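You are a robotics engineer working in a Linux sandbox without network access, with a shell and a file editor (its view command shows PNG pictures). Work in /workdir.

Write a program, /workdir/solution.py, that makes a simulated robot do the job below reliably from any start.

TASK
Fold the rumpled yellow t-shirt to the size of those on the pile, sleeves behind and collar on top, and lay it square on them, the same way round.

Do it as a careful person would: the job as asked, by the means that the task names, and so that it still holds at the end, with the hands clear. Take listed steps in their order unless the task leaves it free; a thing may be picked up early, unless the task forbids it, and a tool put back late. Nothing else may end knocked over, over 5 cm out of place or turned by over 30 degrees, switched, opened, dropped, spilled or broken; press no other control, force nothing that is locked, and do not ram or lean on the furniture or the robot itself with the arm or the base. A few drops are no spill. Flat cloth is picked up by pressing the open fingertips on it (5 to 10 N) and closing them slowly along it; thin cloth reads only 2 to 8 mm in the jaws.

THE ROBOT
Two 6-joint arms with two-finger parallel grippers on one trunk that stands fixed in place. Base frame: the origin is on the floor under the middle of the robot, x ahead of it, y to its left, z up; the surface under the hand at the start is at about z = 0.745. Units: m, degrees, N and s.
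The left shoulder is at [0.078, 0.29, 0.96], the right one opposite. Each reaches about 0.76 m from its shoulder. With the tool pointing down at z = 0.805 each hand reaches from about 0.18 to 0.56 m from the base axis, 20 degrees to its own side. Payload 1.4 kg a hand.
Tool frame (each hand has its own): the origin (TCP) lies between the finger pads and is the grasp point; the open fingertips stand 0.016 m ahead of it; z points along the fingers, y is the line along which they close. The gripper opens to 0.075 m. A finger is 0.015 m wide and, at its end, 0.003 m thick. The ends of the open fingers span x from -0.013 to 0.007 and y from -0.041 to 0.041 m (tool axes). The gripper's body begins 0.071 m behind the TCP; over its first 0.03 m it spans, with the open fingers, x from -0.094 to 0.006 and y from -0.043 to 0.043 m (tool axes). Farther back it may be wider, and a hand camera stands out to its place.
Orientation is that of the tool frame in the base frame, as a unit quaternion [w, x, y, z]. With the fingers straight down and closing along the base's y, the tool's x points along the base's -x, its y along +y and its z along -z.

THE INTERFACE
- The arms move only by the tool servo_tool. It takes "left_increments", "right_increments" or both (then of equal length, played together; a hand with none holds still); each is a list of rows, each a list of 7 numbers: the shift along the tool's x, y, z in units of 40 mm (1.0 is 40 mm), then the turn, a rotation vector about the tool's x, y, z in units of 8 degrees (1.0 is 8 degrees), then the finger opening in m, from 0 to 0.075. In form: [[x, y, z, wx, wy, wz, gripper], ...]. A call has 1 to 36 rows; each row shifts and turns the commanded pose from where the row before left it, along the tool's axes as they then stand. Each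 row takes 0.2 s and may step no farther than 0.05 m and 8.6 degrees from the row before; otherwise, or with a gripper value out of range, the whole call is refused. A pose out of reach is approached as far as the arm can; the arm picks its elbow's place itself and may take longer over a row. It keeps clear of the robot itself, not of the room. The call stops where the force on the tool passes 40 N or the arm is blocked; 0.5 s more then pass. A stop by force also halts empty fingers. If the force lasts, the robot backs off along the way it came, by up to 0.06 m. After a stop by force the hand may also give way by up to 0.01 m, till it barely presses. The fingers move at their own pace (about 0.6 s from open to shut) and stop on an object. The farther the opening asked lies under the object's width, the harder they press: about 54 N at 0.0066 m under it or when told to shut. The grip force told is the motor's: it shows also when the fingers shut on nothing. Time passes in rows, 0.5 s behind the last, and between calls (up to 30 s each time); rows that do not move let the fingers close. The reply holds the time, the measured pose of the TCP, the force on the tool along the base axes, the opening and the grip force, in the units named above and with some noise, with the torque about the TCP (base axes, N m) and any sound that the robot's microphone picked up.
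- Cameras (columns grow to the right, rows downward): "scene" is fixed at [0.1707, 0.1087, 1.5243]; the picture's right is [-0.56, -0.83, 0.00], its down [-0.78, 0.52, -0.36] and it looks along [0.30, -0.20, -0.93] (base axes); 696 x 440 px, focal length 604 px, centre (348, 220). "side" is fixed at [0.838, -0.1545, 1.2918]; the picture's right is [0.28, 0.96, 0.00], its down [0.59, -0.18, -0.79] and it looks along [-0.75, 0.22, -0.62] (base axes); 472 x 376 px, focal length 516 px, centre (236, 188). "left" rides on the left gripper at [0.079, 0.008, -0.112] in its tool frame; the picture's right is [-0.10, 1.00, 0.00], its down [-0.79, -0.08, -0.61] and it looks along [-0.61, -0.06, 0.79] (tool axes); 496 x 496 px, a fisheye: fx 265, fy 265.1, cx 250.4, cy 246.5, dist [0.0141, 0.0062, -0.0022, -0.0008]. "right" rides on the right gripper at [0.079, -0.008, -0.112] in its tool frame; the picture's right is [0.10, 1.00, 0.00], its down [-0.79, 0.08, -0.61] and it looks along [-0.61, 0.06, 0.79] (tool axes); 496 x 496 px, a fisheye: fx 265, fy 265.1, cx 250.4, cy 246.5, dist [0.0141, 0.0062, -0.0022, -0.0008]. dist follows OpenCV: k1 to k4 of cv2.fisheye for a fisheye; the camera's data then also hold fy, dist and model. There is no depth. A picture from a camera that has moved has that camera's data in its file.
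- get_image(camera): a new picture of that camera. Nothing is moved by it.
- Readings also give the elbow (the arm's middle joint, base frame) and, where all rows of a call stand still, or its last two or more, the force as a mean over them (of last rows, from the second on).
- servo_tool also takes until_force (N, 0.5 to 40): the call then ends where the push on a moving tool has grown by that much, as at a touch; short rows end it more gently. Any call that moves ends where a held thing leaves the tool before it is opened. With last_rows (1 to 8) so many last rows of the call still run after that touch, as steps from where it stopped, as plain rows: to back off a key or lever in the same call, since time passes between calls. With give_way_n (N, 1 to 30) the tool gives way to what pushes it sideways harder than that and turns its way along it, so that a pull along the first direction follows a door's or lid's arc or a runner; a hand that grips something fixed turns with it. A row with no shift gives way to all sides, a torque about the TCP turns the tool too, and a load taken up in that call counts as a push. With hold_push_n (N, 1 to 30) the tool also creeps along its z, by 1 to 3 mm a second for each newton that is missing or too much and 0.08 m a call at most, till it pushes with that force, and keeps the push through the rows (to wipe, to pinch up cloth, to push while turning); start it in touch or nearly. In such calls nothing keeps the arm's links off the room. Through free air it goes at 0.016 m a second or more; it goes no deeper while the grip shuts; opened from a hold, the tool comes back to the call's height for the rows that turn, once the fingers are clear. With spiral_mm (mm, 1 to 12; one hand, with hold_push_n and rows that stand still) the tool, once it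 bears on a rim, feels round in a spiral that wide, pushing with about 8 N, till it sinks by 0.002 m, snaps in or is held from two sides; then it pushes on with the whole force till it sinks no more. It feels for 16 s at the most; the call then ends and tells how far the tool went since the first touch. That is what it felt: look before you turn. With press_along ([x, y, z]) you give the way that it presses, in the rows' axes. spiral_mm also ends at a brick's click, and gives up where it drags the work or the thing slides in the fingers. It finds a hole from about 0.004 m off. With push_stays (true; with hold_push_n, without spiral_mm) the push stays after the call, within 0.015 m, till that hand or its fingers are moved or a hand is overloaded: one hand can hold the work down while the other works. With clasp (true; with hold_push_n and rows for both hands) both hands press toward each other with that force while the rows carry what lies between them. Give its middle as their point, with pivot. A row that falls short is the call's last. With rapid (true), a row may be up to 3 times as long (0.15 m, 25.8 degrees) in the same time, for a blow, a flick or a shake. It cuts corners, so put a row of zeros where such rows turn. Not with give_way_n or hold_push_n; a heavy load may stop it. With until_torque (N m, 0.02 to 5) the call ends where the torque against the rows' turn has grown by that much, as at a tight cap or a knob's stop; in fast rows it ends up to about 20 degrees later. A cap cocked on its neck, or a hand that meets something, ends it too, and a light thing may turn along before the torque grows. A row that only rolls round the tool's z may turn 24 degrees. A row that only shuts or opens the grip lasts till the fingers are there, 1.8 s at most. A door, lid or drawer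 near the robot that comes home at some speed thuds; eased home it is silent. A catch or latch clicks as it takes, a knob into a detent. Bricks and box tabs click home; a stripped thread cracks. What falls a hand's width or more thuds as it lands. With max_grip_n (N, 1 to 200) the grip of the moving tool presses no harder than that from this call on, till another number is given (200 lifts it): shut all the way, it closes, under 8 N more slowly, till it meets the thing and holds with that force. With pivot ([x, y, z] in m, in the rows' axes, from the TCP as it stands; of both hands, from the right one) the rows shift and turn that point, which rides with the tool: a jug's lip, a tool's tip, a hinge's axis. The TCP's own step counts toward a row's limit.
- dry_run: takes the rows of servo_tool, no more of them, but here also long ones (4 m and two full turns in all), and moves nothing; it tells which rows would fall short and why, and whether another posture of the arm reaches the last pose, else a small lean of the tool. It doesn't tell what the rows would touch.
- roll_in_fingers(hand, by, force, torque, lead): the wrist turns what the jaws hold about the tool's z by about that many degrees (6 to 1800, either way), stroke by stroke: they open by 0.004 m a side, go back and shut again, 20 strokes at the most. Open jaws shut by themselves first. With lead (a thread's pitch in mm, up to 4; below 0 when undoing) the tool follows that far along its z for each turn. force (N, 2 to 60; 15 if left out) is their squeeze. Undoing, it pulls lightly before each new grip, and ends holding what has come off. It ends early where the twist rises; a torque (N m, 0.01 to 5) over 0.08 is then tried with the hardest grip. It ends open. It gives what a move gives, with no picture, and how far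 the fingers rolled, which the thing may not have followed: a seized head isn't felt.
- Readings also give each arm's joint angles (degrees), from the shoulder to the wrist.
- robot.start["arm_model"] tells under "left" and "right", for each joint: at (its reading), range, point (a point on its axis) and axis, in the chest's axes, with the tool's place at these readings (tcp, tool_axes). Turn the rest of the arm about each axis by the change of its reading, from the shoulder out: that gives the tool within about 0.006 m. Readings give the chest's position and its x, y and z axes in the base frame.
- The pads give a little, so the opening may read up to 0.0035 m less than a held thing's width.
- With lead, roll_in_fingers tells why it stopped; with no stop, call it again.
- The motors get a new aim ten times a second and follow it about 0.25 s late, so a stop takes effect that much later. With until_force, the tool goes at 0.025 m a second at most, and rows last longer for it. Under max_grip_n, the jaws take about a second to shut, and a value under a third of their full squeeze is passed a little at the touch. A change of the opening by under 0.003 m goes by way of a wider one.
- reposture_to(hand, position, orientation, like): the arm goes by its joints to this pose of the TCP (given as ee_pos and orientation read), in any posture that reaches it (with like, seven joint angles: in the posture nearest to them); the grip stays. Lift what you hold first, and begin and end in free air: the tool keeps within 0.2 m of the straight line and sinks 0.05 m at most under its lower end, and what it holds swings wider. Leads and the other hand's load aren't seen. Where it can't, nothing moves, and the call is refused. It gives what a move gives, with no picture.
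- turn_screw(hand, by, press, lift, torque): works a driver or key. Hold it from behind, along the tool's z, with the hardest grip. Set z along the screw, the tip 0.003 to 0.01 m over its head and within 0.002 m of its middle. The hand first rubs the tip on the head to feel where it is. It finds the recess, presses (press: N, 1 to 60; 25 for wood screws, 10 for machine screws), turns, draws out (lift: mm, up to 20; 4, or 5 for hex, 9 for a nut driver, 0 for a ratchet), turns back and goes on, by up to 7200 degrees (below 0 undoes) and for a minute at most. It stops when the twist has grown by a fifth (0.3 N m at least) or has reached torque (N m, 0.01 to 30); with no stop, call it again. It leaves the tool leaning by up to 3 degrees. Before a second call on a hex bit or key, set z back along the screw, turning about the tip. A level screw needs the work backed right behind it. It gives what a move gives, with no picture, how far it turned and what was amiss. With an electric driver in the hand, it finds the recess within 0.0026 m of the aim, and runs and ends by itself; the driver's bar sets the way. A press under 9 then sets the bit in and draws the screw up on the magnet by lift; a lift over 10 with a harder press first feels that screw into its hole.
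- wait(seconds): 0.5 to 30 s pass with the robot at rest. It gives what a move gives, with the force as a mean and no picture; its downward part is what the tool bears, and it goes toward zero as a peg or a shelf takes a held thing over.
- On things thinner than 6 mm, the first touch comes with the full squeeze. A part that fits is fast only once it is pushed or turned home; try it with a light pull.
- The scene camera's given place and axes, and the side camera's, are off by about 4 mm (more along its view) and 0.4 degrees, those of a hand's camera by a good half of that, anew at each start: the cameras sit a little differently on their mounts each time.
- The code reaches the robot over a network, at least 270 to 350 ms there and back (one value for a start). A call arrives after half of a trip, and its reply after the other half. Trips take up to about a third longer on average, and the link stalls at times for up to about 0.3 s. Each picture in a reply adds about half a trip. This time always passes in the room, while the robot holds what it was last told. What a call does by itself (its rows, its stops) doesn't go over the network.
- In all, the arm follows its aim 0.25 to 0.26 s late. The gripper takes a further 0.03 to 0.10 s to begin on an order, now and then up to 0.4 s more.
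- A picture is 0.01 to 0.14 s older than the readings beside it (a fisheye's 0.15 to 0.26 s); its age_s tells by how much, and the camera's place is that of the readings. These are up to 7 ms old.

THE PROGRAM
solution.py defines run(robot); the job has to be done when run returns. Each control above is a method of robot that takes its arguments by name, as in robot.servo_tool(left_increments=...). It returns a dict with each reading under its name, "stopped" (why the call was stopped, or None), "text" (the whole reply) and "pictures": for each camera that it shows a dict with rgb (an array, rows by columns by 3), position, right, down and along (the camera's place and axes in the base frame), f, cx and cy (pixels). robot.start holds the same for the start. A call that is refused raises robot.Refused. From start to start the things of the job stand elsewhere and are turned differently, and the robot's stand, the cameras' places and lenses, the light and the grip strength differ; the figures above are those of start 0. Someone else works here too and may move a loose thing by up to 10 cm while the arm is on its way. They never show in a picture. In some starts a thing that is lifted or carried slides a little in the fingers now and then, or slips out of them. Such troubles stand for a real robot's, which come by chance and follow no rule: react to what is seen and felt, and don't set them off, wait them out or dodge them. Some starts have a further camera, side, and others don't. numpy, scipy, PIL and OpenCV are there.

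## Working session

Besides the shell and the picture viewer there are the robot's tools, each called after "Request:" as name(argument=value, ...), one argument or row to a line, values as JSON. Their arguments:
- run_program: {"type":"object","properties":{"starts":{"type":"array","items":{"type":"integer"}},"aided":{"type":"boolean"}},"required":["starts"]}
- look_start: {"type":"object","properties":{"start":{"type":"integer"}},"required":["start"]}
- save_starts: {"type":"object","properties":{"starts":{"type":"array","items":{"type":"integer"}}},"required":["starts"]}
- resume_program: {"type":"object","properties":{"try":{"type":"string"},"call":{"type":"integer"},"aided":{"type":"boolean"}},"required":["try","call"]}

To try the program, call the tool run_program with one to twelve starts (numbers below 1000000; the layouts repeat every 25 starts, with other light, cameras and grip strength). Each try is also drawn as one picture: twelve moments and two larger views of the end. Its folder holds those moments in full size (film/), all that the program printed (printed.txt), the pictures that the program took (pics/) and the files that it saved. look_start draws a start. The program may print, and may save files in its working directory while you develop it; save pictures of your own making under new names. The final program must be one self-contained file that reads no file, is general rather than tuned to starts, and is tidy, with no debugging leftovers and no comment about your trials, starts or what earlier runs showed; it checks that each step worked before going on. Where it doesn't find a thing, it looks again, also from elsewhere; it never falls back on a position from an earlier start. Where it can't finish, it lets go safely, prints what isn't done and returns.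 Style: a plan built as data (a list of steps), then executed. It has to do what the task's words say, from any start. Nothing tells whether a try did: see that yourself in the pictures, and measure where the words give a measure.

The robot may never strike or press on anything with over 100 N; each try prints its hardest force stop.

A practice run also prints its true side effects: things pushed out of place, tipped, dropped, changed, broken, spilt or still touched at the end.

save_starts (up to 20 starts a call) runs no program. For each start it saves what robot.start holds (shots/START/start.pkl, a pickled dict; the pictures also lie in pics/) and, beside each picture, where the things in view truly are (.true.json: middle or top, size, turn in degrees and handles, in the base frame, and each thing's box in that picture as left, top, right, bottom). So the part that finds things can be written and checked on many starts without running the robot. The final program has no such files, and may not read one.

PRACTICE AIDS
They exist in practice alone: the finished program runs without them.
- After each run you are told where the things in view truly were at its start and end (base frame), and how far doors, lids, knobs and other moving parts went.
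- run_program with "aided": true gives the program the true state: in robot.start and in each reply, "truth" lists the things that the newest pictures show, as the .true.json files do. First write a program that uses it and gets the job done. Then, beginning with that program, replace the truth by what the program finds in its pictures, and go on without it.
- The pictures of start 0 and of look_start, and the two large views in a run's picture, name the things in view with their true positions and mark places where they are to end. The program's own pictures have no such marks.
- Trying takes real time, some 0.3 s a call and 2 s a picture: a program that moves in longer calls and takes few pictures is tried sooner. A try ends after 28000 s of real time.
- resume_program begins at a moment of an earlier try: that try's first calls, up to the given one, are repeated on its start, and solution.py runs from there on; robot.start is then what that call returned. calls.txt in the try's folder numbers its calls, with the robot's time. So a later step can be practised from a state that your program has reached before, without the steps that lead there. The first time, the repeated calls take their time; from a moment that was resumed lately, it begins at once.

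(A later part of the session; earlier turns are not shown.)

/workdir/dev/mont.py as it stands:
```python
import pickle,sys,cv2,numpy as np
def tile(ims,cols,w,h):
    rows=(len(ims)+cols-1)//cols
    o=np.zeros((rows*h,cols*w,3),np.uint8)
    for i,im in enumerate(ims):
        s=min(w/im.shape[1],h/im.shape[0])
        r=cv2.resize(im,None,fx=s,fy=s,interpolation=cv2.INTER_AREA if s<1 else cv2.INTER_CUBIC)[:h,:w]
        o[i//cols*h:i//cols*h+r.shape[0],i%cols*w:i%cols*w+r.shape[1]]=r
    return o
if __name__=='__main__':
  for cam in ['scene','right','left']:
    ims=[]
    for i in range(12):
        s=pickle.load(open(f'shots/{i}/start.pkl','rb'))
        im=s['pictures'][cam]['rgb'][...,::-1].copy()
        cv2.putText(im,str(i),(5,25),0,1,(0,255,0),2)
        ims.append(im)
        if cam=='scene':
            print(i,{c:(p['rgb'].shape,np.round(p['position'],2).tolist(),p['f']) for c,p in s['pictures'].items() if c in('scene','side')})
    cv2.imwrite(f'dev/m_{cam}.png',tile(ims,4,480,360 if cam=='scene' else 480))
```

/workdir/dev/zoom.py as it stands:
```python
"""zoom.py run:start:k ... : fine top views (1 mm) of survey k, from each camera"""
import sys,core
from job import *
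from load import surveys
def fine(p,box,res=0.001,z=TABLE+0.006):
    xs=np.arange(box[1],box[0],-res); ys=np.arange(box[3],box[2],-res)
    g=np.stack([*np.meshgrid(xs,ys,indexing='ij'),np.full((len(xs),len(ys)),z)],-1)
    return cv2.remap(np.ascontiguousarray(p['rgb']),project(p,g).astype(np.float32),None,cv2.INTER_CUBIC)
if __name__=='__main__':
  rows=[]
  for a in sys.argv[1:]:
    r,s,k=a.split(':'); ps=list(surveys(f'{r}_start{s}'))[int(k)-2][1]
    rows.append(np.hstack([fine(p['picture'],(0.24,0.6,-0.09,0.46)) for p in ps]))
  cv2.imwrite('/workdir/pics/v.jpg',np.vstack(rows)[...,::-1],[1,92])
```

View /workdir/pics/v.jpg

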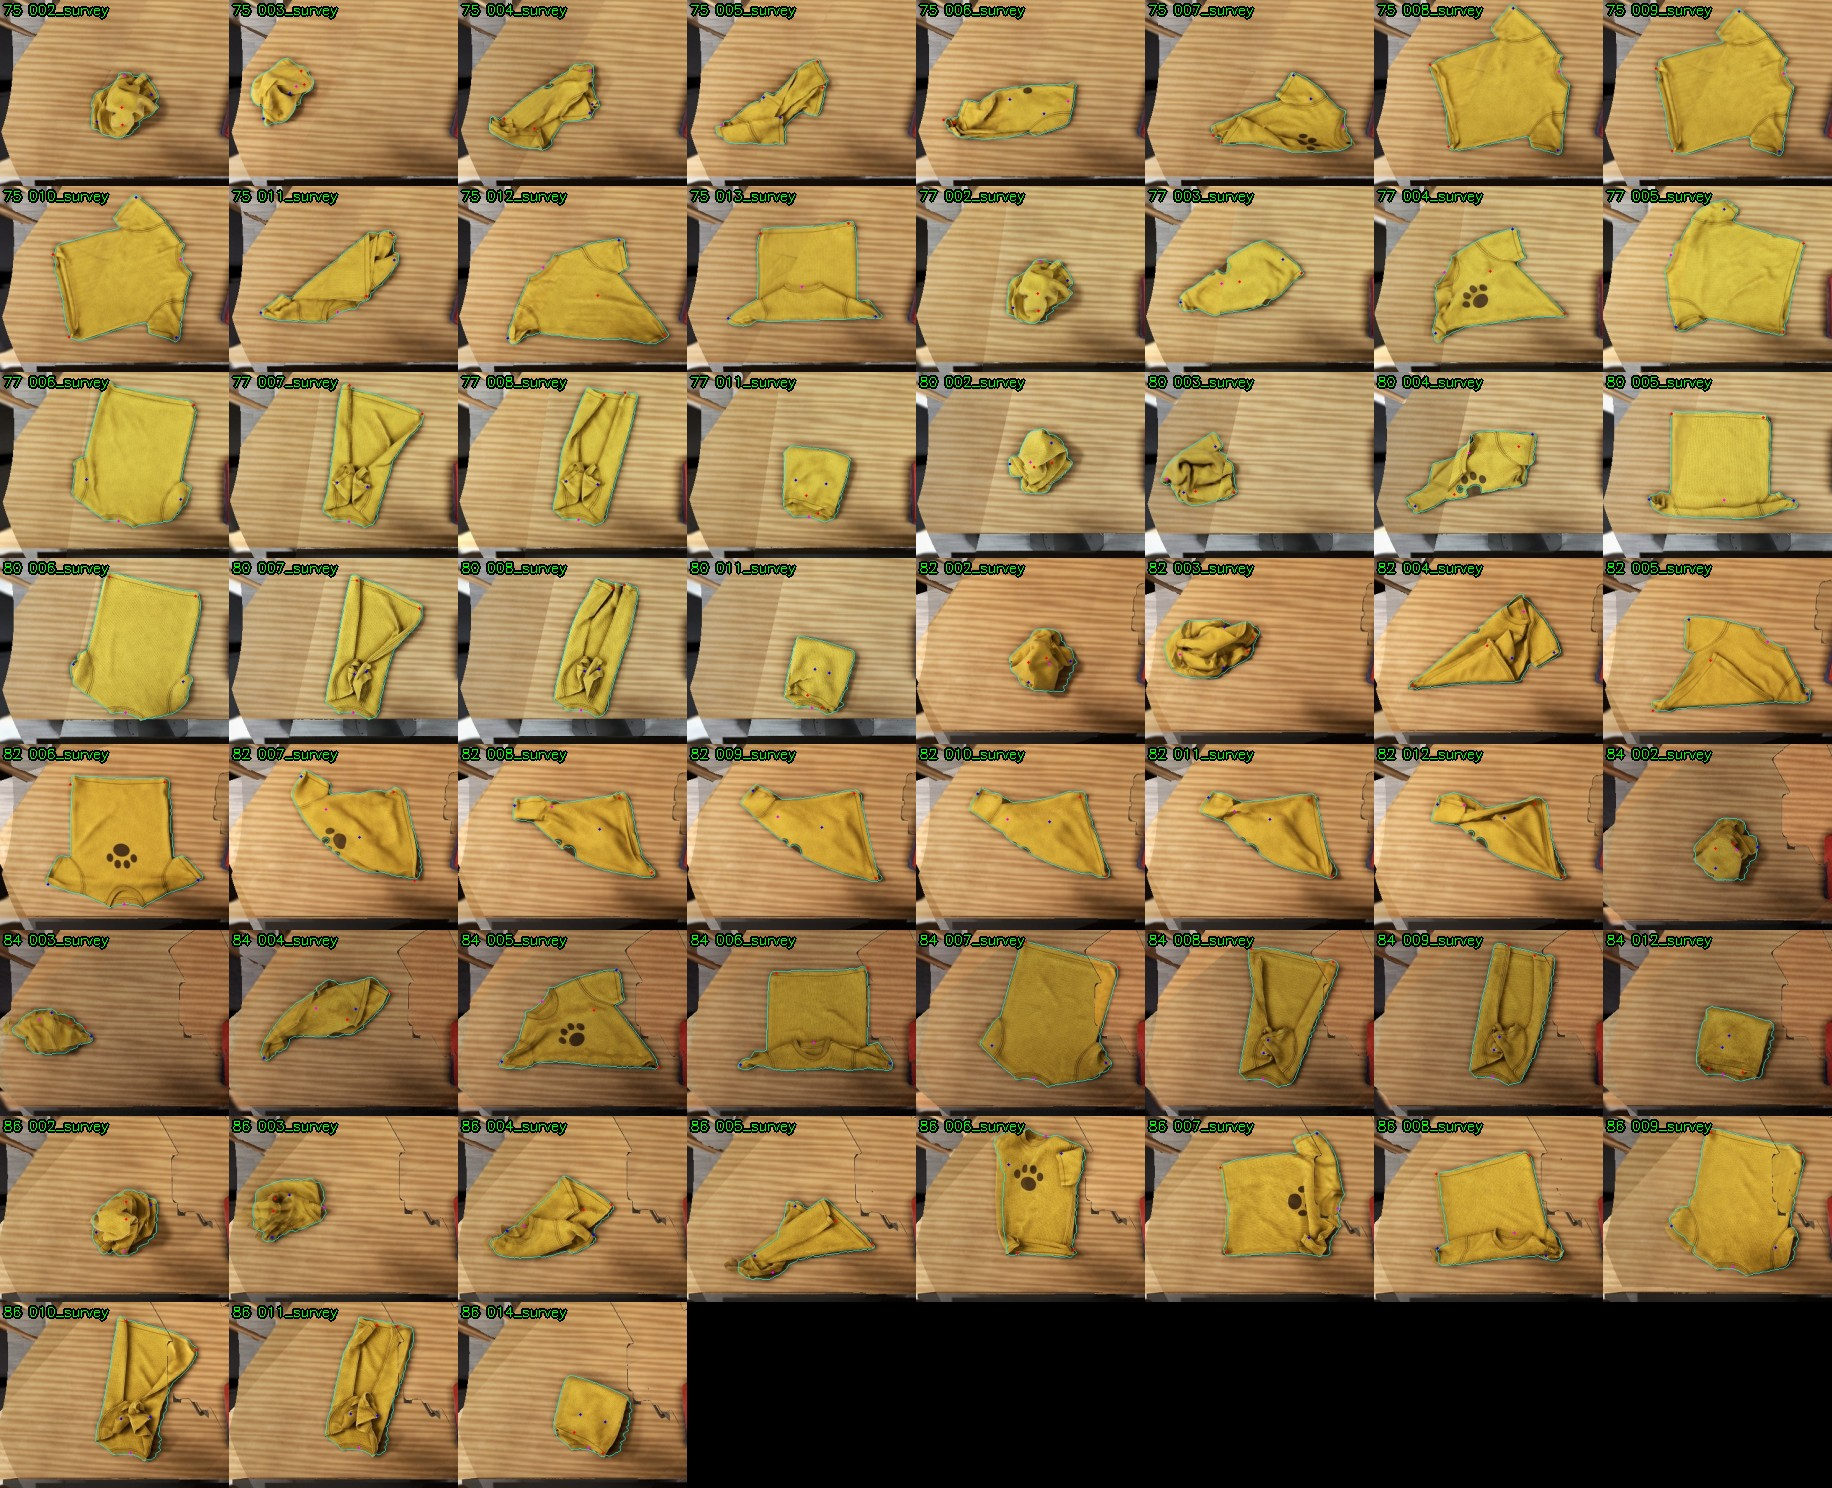

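```bash
cd /workdir/dev; python3 fin.py 026 77 80 84 86
```

```text
(no output)
```

View /workdir/pics/v.jpg

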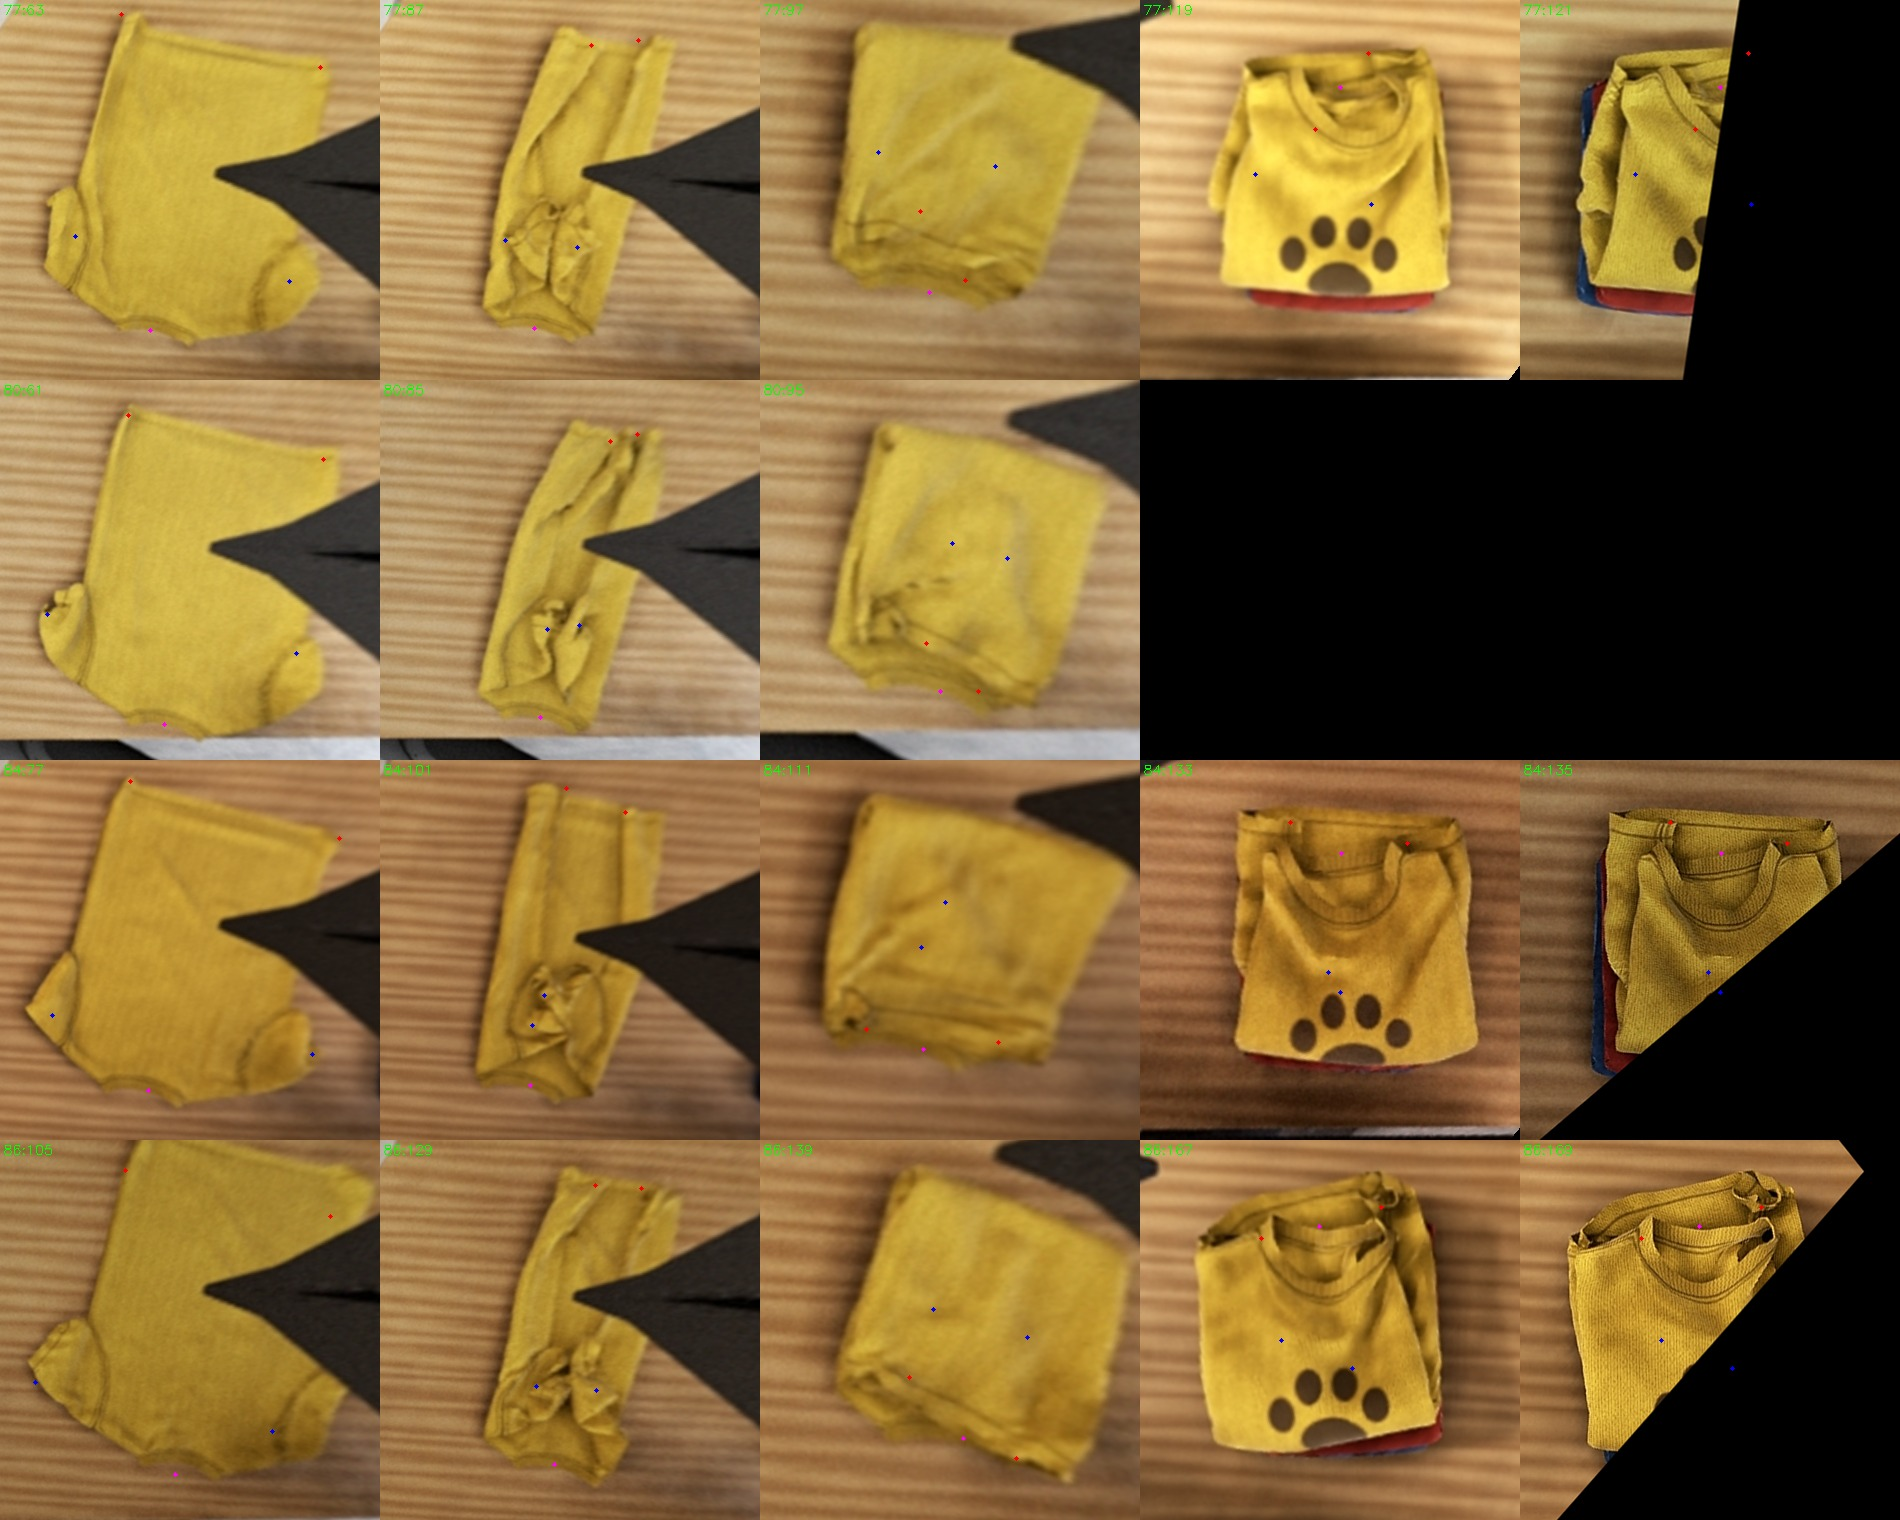

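```bash
cd /workdir; for s in 77 84 86; do echo == $s; sed -n '/STEP fold the hem up/,$p' runs/026_start$s/log.txt | grep -vE "pic|grain|saved|dry|STATE|^pile|pile fits|n=2 |n=11 \| l \[0.3[67]" | cut -c1-190; done; cd dev; python3 -c "
import cv2,numpy as np,glob
from mont import tile
fs=[]
for s in (77,84,86):
    g=sorted(glob.glob(f'../runs/026_start{s}/d*_grip_*.jpg'))[-2:]+glob.glob(f'../runs/026_start{s}/d*_hang_left.jpg')+glob.glob(f'../runs/026_start{s}/d*_above_right.jpg')+(glob.glob(f'../runs/026_start{s}/d*_hang_side.jpg') or glob.glob(f'../runs/026_start{s}/d*_above_scene.jpg'))
    fs+=g
cv2.imwrite('../pics/v.jpg',tile([cv2.imread(f) for f in fs],5,385,385))"
```

```text
== 77
STEP fold the hem up to the collar 201.0
   axes left [0.653 0.114] wanted [-60.] got -57 43
   axes right [ 0.637 -0.021] wanted [30.] got 30 40
#91 [971s cpu26.3 t=211.4] n=14 | l [0.651, 0.119, 0.766] e[21, -4, 24] F[6, 0, 3] w4.8 | r [0.632, -0.015, 0.764] e[18, 10, 22] F[-1, 0, 3] w2.7
   truth [[0.659, 0.07, 0.751], [0.661, 0.007, 0.766], [0.371, 0.086, 0.774], [0.379, 0.187, 0.764]] neck [0.254, 0.147, 0.747] open 0.51 top 0.787
   half 0.0621075511462101
#94 [1023s cpu26.6 t=218.2] n=24 | l [0.267, 0.227, 0.851] e[-1, -2, -4] F[-1, -1, -3] w35.5 | r [0.229, 0.09, 0.847] e[-2, -1, -9] F[0, -1, -4] w35.5
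#95 [1026s cpu26.6 t=220.3] n=6 | l [0.37, 0.368, 1.097] e[0, -2, -3] F[-4, -2, -3] w0.0 | r [0.371, -0.156, 1.094] e[1, 4, -6] F[-3, -2, -2] w0.0
   truth [[0.322, 0.155, 0.764], [0.264, 0.117, 0.756], [0.36, 0.092, 0.766], [0.372, 0.19, 0.758]] neck [0.254, 0.147, 0.747] open 0.28 top 0.795
   refit 0.913 Frame(top=array([0.24801515, 0.15088312]), head=np.float64(169.62890385963237))
STEP look at the pile again 220.3
STEP turn the shirt over onto the pile 231.7
   axes left [0.295 0.213] wanted [-100.] got -100 24
   axes right [0.264 0.077] wanted [80.] got 82 24
#105 [1072s cpu30.4 t=239.4] n=14 | l [0.302, 0.217, 0.763] e[7, -4, 11] F[-5, 4, 19] w2.7 | r [0.273, 0.083, 0.771] e[10, 22, 23] F[-4, -4, 8] w7.6
   truth [[0.314, 0.157, 0.769], [0.271, 0.116, 0.772], [0.35, 0.101, 0.766], [0.361, 0.194, 0.76]] neck [0.272, 0.149, 0.762] open 0.24 top 0.79
#108 [1110s cpu30.6 t=243.6] n=11 | l [0.419, 0.2, 1.072] e[-2, 2, -2] F[0, 0, 1] w2.5 | r [0.393, 0.043, 1.073] e[-3, 2, 0] F[-6, -5, -6] w7.1
   truth [[0.425, 0.133, 1.029], [0.388, 0.081, 1.077], [0.421, 0.084, 0.985], [0.427, 0.181, 0.986]] neck [0.395, 0.115, 1.068] open 0.09 top 1.088
#111 [1150s cpu30.8 t=249.1] n=17 | l [0.214, -0.189, 1.044] e[2, 1, -9] F[4, -8, 4] w2.3 | r [0.206, -0.343, 1.053] e[-1, 3, -2] F[0, -1, 1] w6.9
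   truth [[0.231, -0.259, 1.0], [0.2, -0.304, 1.036], [0.233, -0.313, 0.95], [0.221, -0.215, 0.955]] neck [0.195, -0.284, 1.028] open 0.09 top 1.061
#115 [1210s cpu31.0 t=256.8] n=23 | l [0.45, -0.19, 0.889] e[0, 0, -5] F[-5, 6, 0] w50.2 | r [0.449, -0.349, 0.89] e[-3, 1, -7] F[-1, 0, -1] w49.6
STEP check the result 256.8
   truth [[0.387, -0.26, 0.794], [0.451, -0.304, 0.801], [0.324, -0.307, 0.791], [0.349, -0.209, 0.805]] neck [0.422, -0.281, 0.792] open 0.27 top 0.831
#120 [1226s cpu32.5 t=267.7] n=7 | l [0.172, 0.471, 1.018] e[2, 1, -2] F[2, 2, 4] w0.0 | r [0.171, -0.468, 1.019] e[1, 2, -1] F[2, -2, 2] w0.0
   truth [[0.387, -0.26, 0.794], [0.451, -0.304, 0.801], [0.324, -0.307, 0.791], [0.349, -0.209, 0.805]] neck [0.422, -0.281, 0.792] open 0.27 top 0.831
END [-0.092  0.1  ] [-0.004  0.198] 0.7650370648400112
== 84
STEP fold the hem up to the collar 223.9
   axes left [0.66  0.137] wanted [-57.] got -55 43
   axes right [ 0.622 -0.022] wanted [33.] got 34 37
#105 [1031s cpu28.8 t=233.3] n=14 | l [0.656, 0.145, 0.763] e[19, -1, 21] F[6, 0, 2] w2.0 | r [0.621, -0.023, 0.768] e[21, 4, 25] F[3, 1, 2] w3.2
   truth [[0.672, 0.102, 0.764], [0.65, 0.006, 0.764], [0.387, 0.133, 0.773], [0.344, 0.15, 0.769]] neck [0.256, 0.151, 0.747] open 0.55 top 0.783
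   half 0.08027976858348564
#108 [1087s cpu29.1 t=239.9] n=23 | l [0.259, 0.232, 0.851] e[-4, -1, -4] F[0, 0, -3] w34.8 | r [0.227, 0.057, 0.851] e[0, -3, -5] F[2, -1, -2] w34.5
#109 [1091s cpu29.1 t=241.9] n=6 | l [0.371, 0.366, 1.102] e[1, -4, 2] F[-2, -2, -3] w0.0 | r [0.366, -0.161, 1.103] e[-4, -1, 3] F[-2, -1, -4] w0.0
   truth [[0.273, 0.2, 0.752], [0.262, 0.089, 0.751], [0.38, 0.134, 0.77], [0.342, 0.154, 0.761]] neck [0.256, 0.152, 0.747] open 0.29 top 0.789
   refit 0.814 Frame(top=array([0.23951721, 0.15834209]), head=np.float64(168.0929011423401))
STEP look at the pile again 241.9
STEP turn the shirt over onto the pile 252.8
   axes left [0.291 0.219] wanted [-102.] got -103 24
   axes right [0.256 0.083] wanted [78.] got 79 24
#119 [1142s cpu33.6 t=261.0] n=14 | l [0.298, 0.224, 0.762] e[7, -2, 9] F[-3, 1, 14] w3.9 | r [0.266, 0.088, 0.772] e[11, 21, 24] F[-3, -3, 8] w5.1
   truth [[0.284, 0.192, 0.763], [0.273, 0.107, 0.754], [0.37, 0.143, 0.77], [0.333, 0.161, 0.763]] neck [0.268, 0.152, 0.765] open 0.25 top 0.789
#122 [1182s cpu33.8 t=265.1] n=11 | l [0.407, 0.2, 1.069] e[-2, -2, -4] F[-4, 2, -3] w3.6 | r [0.381, 0.046, 1.078] e[1, 1, 5] F[-2, -2, -3] w4.9
   truth [[0.397, 0.165, 1.065], [0.388, 0.071, 1.062], [0.425, 0.114, 0.943], [0.426, 0.136, 0.978]] neck [0.38, 0.117, 1.062] open 0.09 top 1.087
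#125 [1223s cpu34.0 t=270.5] n=17 | l [0.204, -0.185, 1.045] e[1, -2, -7] F[0, 4, -4] w3.6 | r [0.191, -0.336, 1.055] e[-4, 3, 0] F[1, -1, 2] w4.9
   truth [[0.195, -0.22, 1.046], [0.2, -0.319, 1.03], [0.222, -0.279, 0.918], [0.223, -0.255, 0.952]] neck [0.19, -0.272, 1.038] open 0.09 top 1.064
#129 [1283s cpu34.3 t=277.8] n=23 | l [0.44, -0.189, 0.892] e[-2, -2, -2] F[-7, 8, -2] w50.1 | r [0.435, -0.35, 0.893] e[-4, -2, -4] F[-1, 0, -2] w49.9
STEP check the result 277.8
   truth [[0.433, -0.235, 0.802], [0.415, -0.333, 0.804], [0.29, -0.277, 0.791], [0.307, -0.267, 0.791]] neck [0.407, -0.278, 0.792] open 0.3 top 0.828
#134 [1298s cpu36.0 t=289.1] n=7 | l [0.171, 0.47, 1.021] e[1, 0, 1] F[1, 1, 1] w0.0 | r [0.166, -0.468, 1.022] e[-4, 2, 2] F[-1, 1, 0] w0.0
   truth [[0.433, -0.235, 0.802], [0.415, -0.333, 0.804], [0.29, -0.277, 0.791], [0.307, -0.267, 0.791]] neck [0.407, -0.278, 0.792] open 0.3 top 0.828
END [-0.122  0.08 ] [-0.007  0.206] 0.7102551106605846
== 86
STEP fold the hem up to the collar 298.6
   axes left [0.655 0.11 ] wanted [-61.] got -62 46
   axes right [ 0.624 -0.034] wanted [29.] got 29 36
#133 [1399s cpu34.1 t=308.0] n=14 | l [0.656, 0.116, 0.773] e[23, -4, 32] F[6, 0, 4] w3.2 | r [0.615, -0.031, 0.765] e[13, 8, 22] F[3, 0, 1] w2.9
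   truth [[0.652, 0.064, 0.751], [0.643, -0.004, 0.762], [0.358, 0.059, 0.775], [0.367, 0.142, 0.767]] neck [0.255, 0.115, 0.747] open 0.51 top 0.796
   half 0.07065499033728863
#136 [1439s cpu34.6 t=314.8] n=23 | l [0.274, 0.22, 0.854] e[1, -3, -1] F[-1, 0, -2] w35.2 | r [0.23, 0.071, 0.857] e[0, 1, 1] F[1, 0, -3] w35.4
#137 [1445s cpu34.6 t=316.8] n=6 | l [0.372, 0.368, 1.103] e[2, -2, 3] F[-2, -1, -3] w0.0 | r [0.366, -0.161, 1.104] e[-4, -1, 4] F[-2, -2, -3] w0.0
   truth [[0.3, 0.164, 0.756], [0.232, 0.074, 0.768], [0.334, 0.065, 0.763], [0.357, 0.144, 0.76]] neck [0.249, 0.119, 0.747] open 0.29 top 0.793
   refit 0.79 Frame(top=array([0.2337036 , 0.12757373]), head=np.float64(163.07632925184203))
STEP look at the pile again 316.8
STEP turn the shirt over onto the pile 327.1
   axes left [0.283 0.186] wanted [-107.] got -107 24
   axes right [0.246 0.051] wanted [73.] got 74 24
#147 [1472s cpu38.1 t=333.7] n=14 | l [0.282, 0.194, 0.769] e[-2, 1, 17] F[0, 1, 1] w58.0 | r [0.235, 0.047, 0.77] e[-10, 13, 21] F[-1, 0, -1] w43.0
   TXT ['stopped in row 11 (left hand): the force on the tool passed its limit at 40 N (the readings are from after the stop); the commanded pose is now the measured one']
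REPINCH ['left', 'right']
#148 [1484s cpu38.1 t=335.7] n=6 | l [0.281, 0.194, 0.884] e[-2, 0, -5] F[0, 0, -3] w45.6 | r [0.236, 0.047, 0.887] e[1, 0, -3] F[1, 1, -2] w45.2
#149 reposture left [-0. -0. -0.]
#150 reposture right [ 0. -1. -0.]
   axes left [0.283 0.186] wanted [-107.] got -107 24
   axes right [0.246 0.051] wanted [73.] got 74 24
#153 [1505s cpu38.3 t=342.9] n=10 | l [0.3, 0.186, 0.768] e[16, -7, 16] F[-4, 2, 15] w6.1 | r [0.25, 0.049, 0.765] e[4, 14, 17] F[0, 1, 8] w4.3
   truth [[0.293, 0.162, 0.75], [0.257, 0.06, 0.756], [0.322, 0.07, 0.764], [0.346, 0.145, 0.759]] neck [0.252, 0.126, 0.761] open 0.25 top 0.794
#156 [1542s cpu38.4 t=346.9] n=11 | l [0.403, 0.157, 1.071] e[-3, 0, -3] F[-6, 2, -6] w6.0 | r [0.363, 0.003, 1.07] e[1, -1, -2] F[-3, -3, -4] w4.1
   truth [[0.407, 0.132, 1.048], [0.37, 0.02, 1.063], [0.39, 0.053, 0.962], [0.425, 0.124, 0.974]] neck [0.369, 0.091, 1.055] open 0.09 top 1.102
#159 [1580s cpu38.6 t=352.1] n=16 | l [0.232, -0.209, 1.042] e[0, -2, -10] F[3, -6, 2] w6.0 | r [0.237, -0.365, 1.055] e[-2, -2, 0] F[1, 1, 1] w4.1
   truth [[0.236, -0.242, 1.022], [0.247, -0.351, 1.04], [0.26, -0.324, 0.922], [0.248, -0.247, 0.941]] neck [0.221, -0.288, 1.021] open 0.09 top 1.071
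#163 [1637s cpu38.9 t=359.8] n=23 | l [0.466, -0.19, 0.888] e[-4, 0, -6] F[6, -6, -2] w49.5 | r [0.48, -0.352, 0.888] e[-3, -2, -9] F[-1, 0, -2] w49.6
STEP check the result 359.8
#164 [1640s cpu39.0 t=363.1] n=12 | l [0.371, 0.371, 1.105] e[1, 1, 5] F[-2, -2, -3] w0.0 | r [0.38, -0.27, 1.1] e[0, 0, 0] F[0, 0, 1] w0.0
   truth [[0.439, -0.223, 0.795], [0.465, -0.324, 0.818], [0.33, -0.3, 0.792], [0.353, -0.24, 0.807]] neck [0.449, -0.272, 0.805] open 0.29 top 0.839
#168 [1653s cpu40.5 t=370.8] n=7 | l [0.17, 0.469, 1.022] e[0, -1, 2] F[3, 3, 3] w0.0 | r [0.168, -0.471, 1.021] e[-2, -1, 1] F[1, -1, 3] w0.0
   truth [[0.439, -0.223, 0.795], [0.465, -0.324, 0.818], [0.33, -0.3, 0.792], [0.353, -0.24, 0.807]] neck [0.449, -0.272, 0.805] open 0.29 top 0.839
END [-0.087  0.114] [-0.017  0.208] 0.7320047090480996
```

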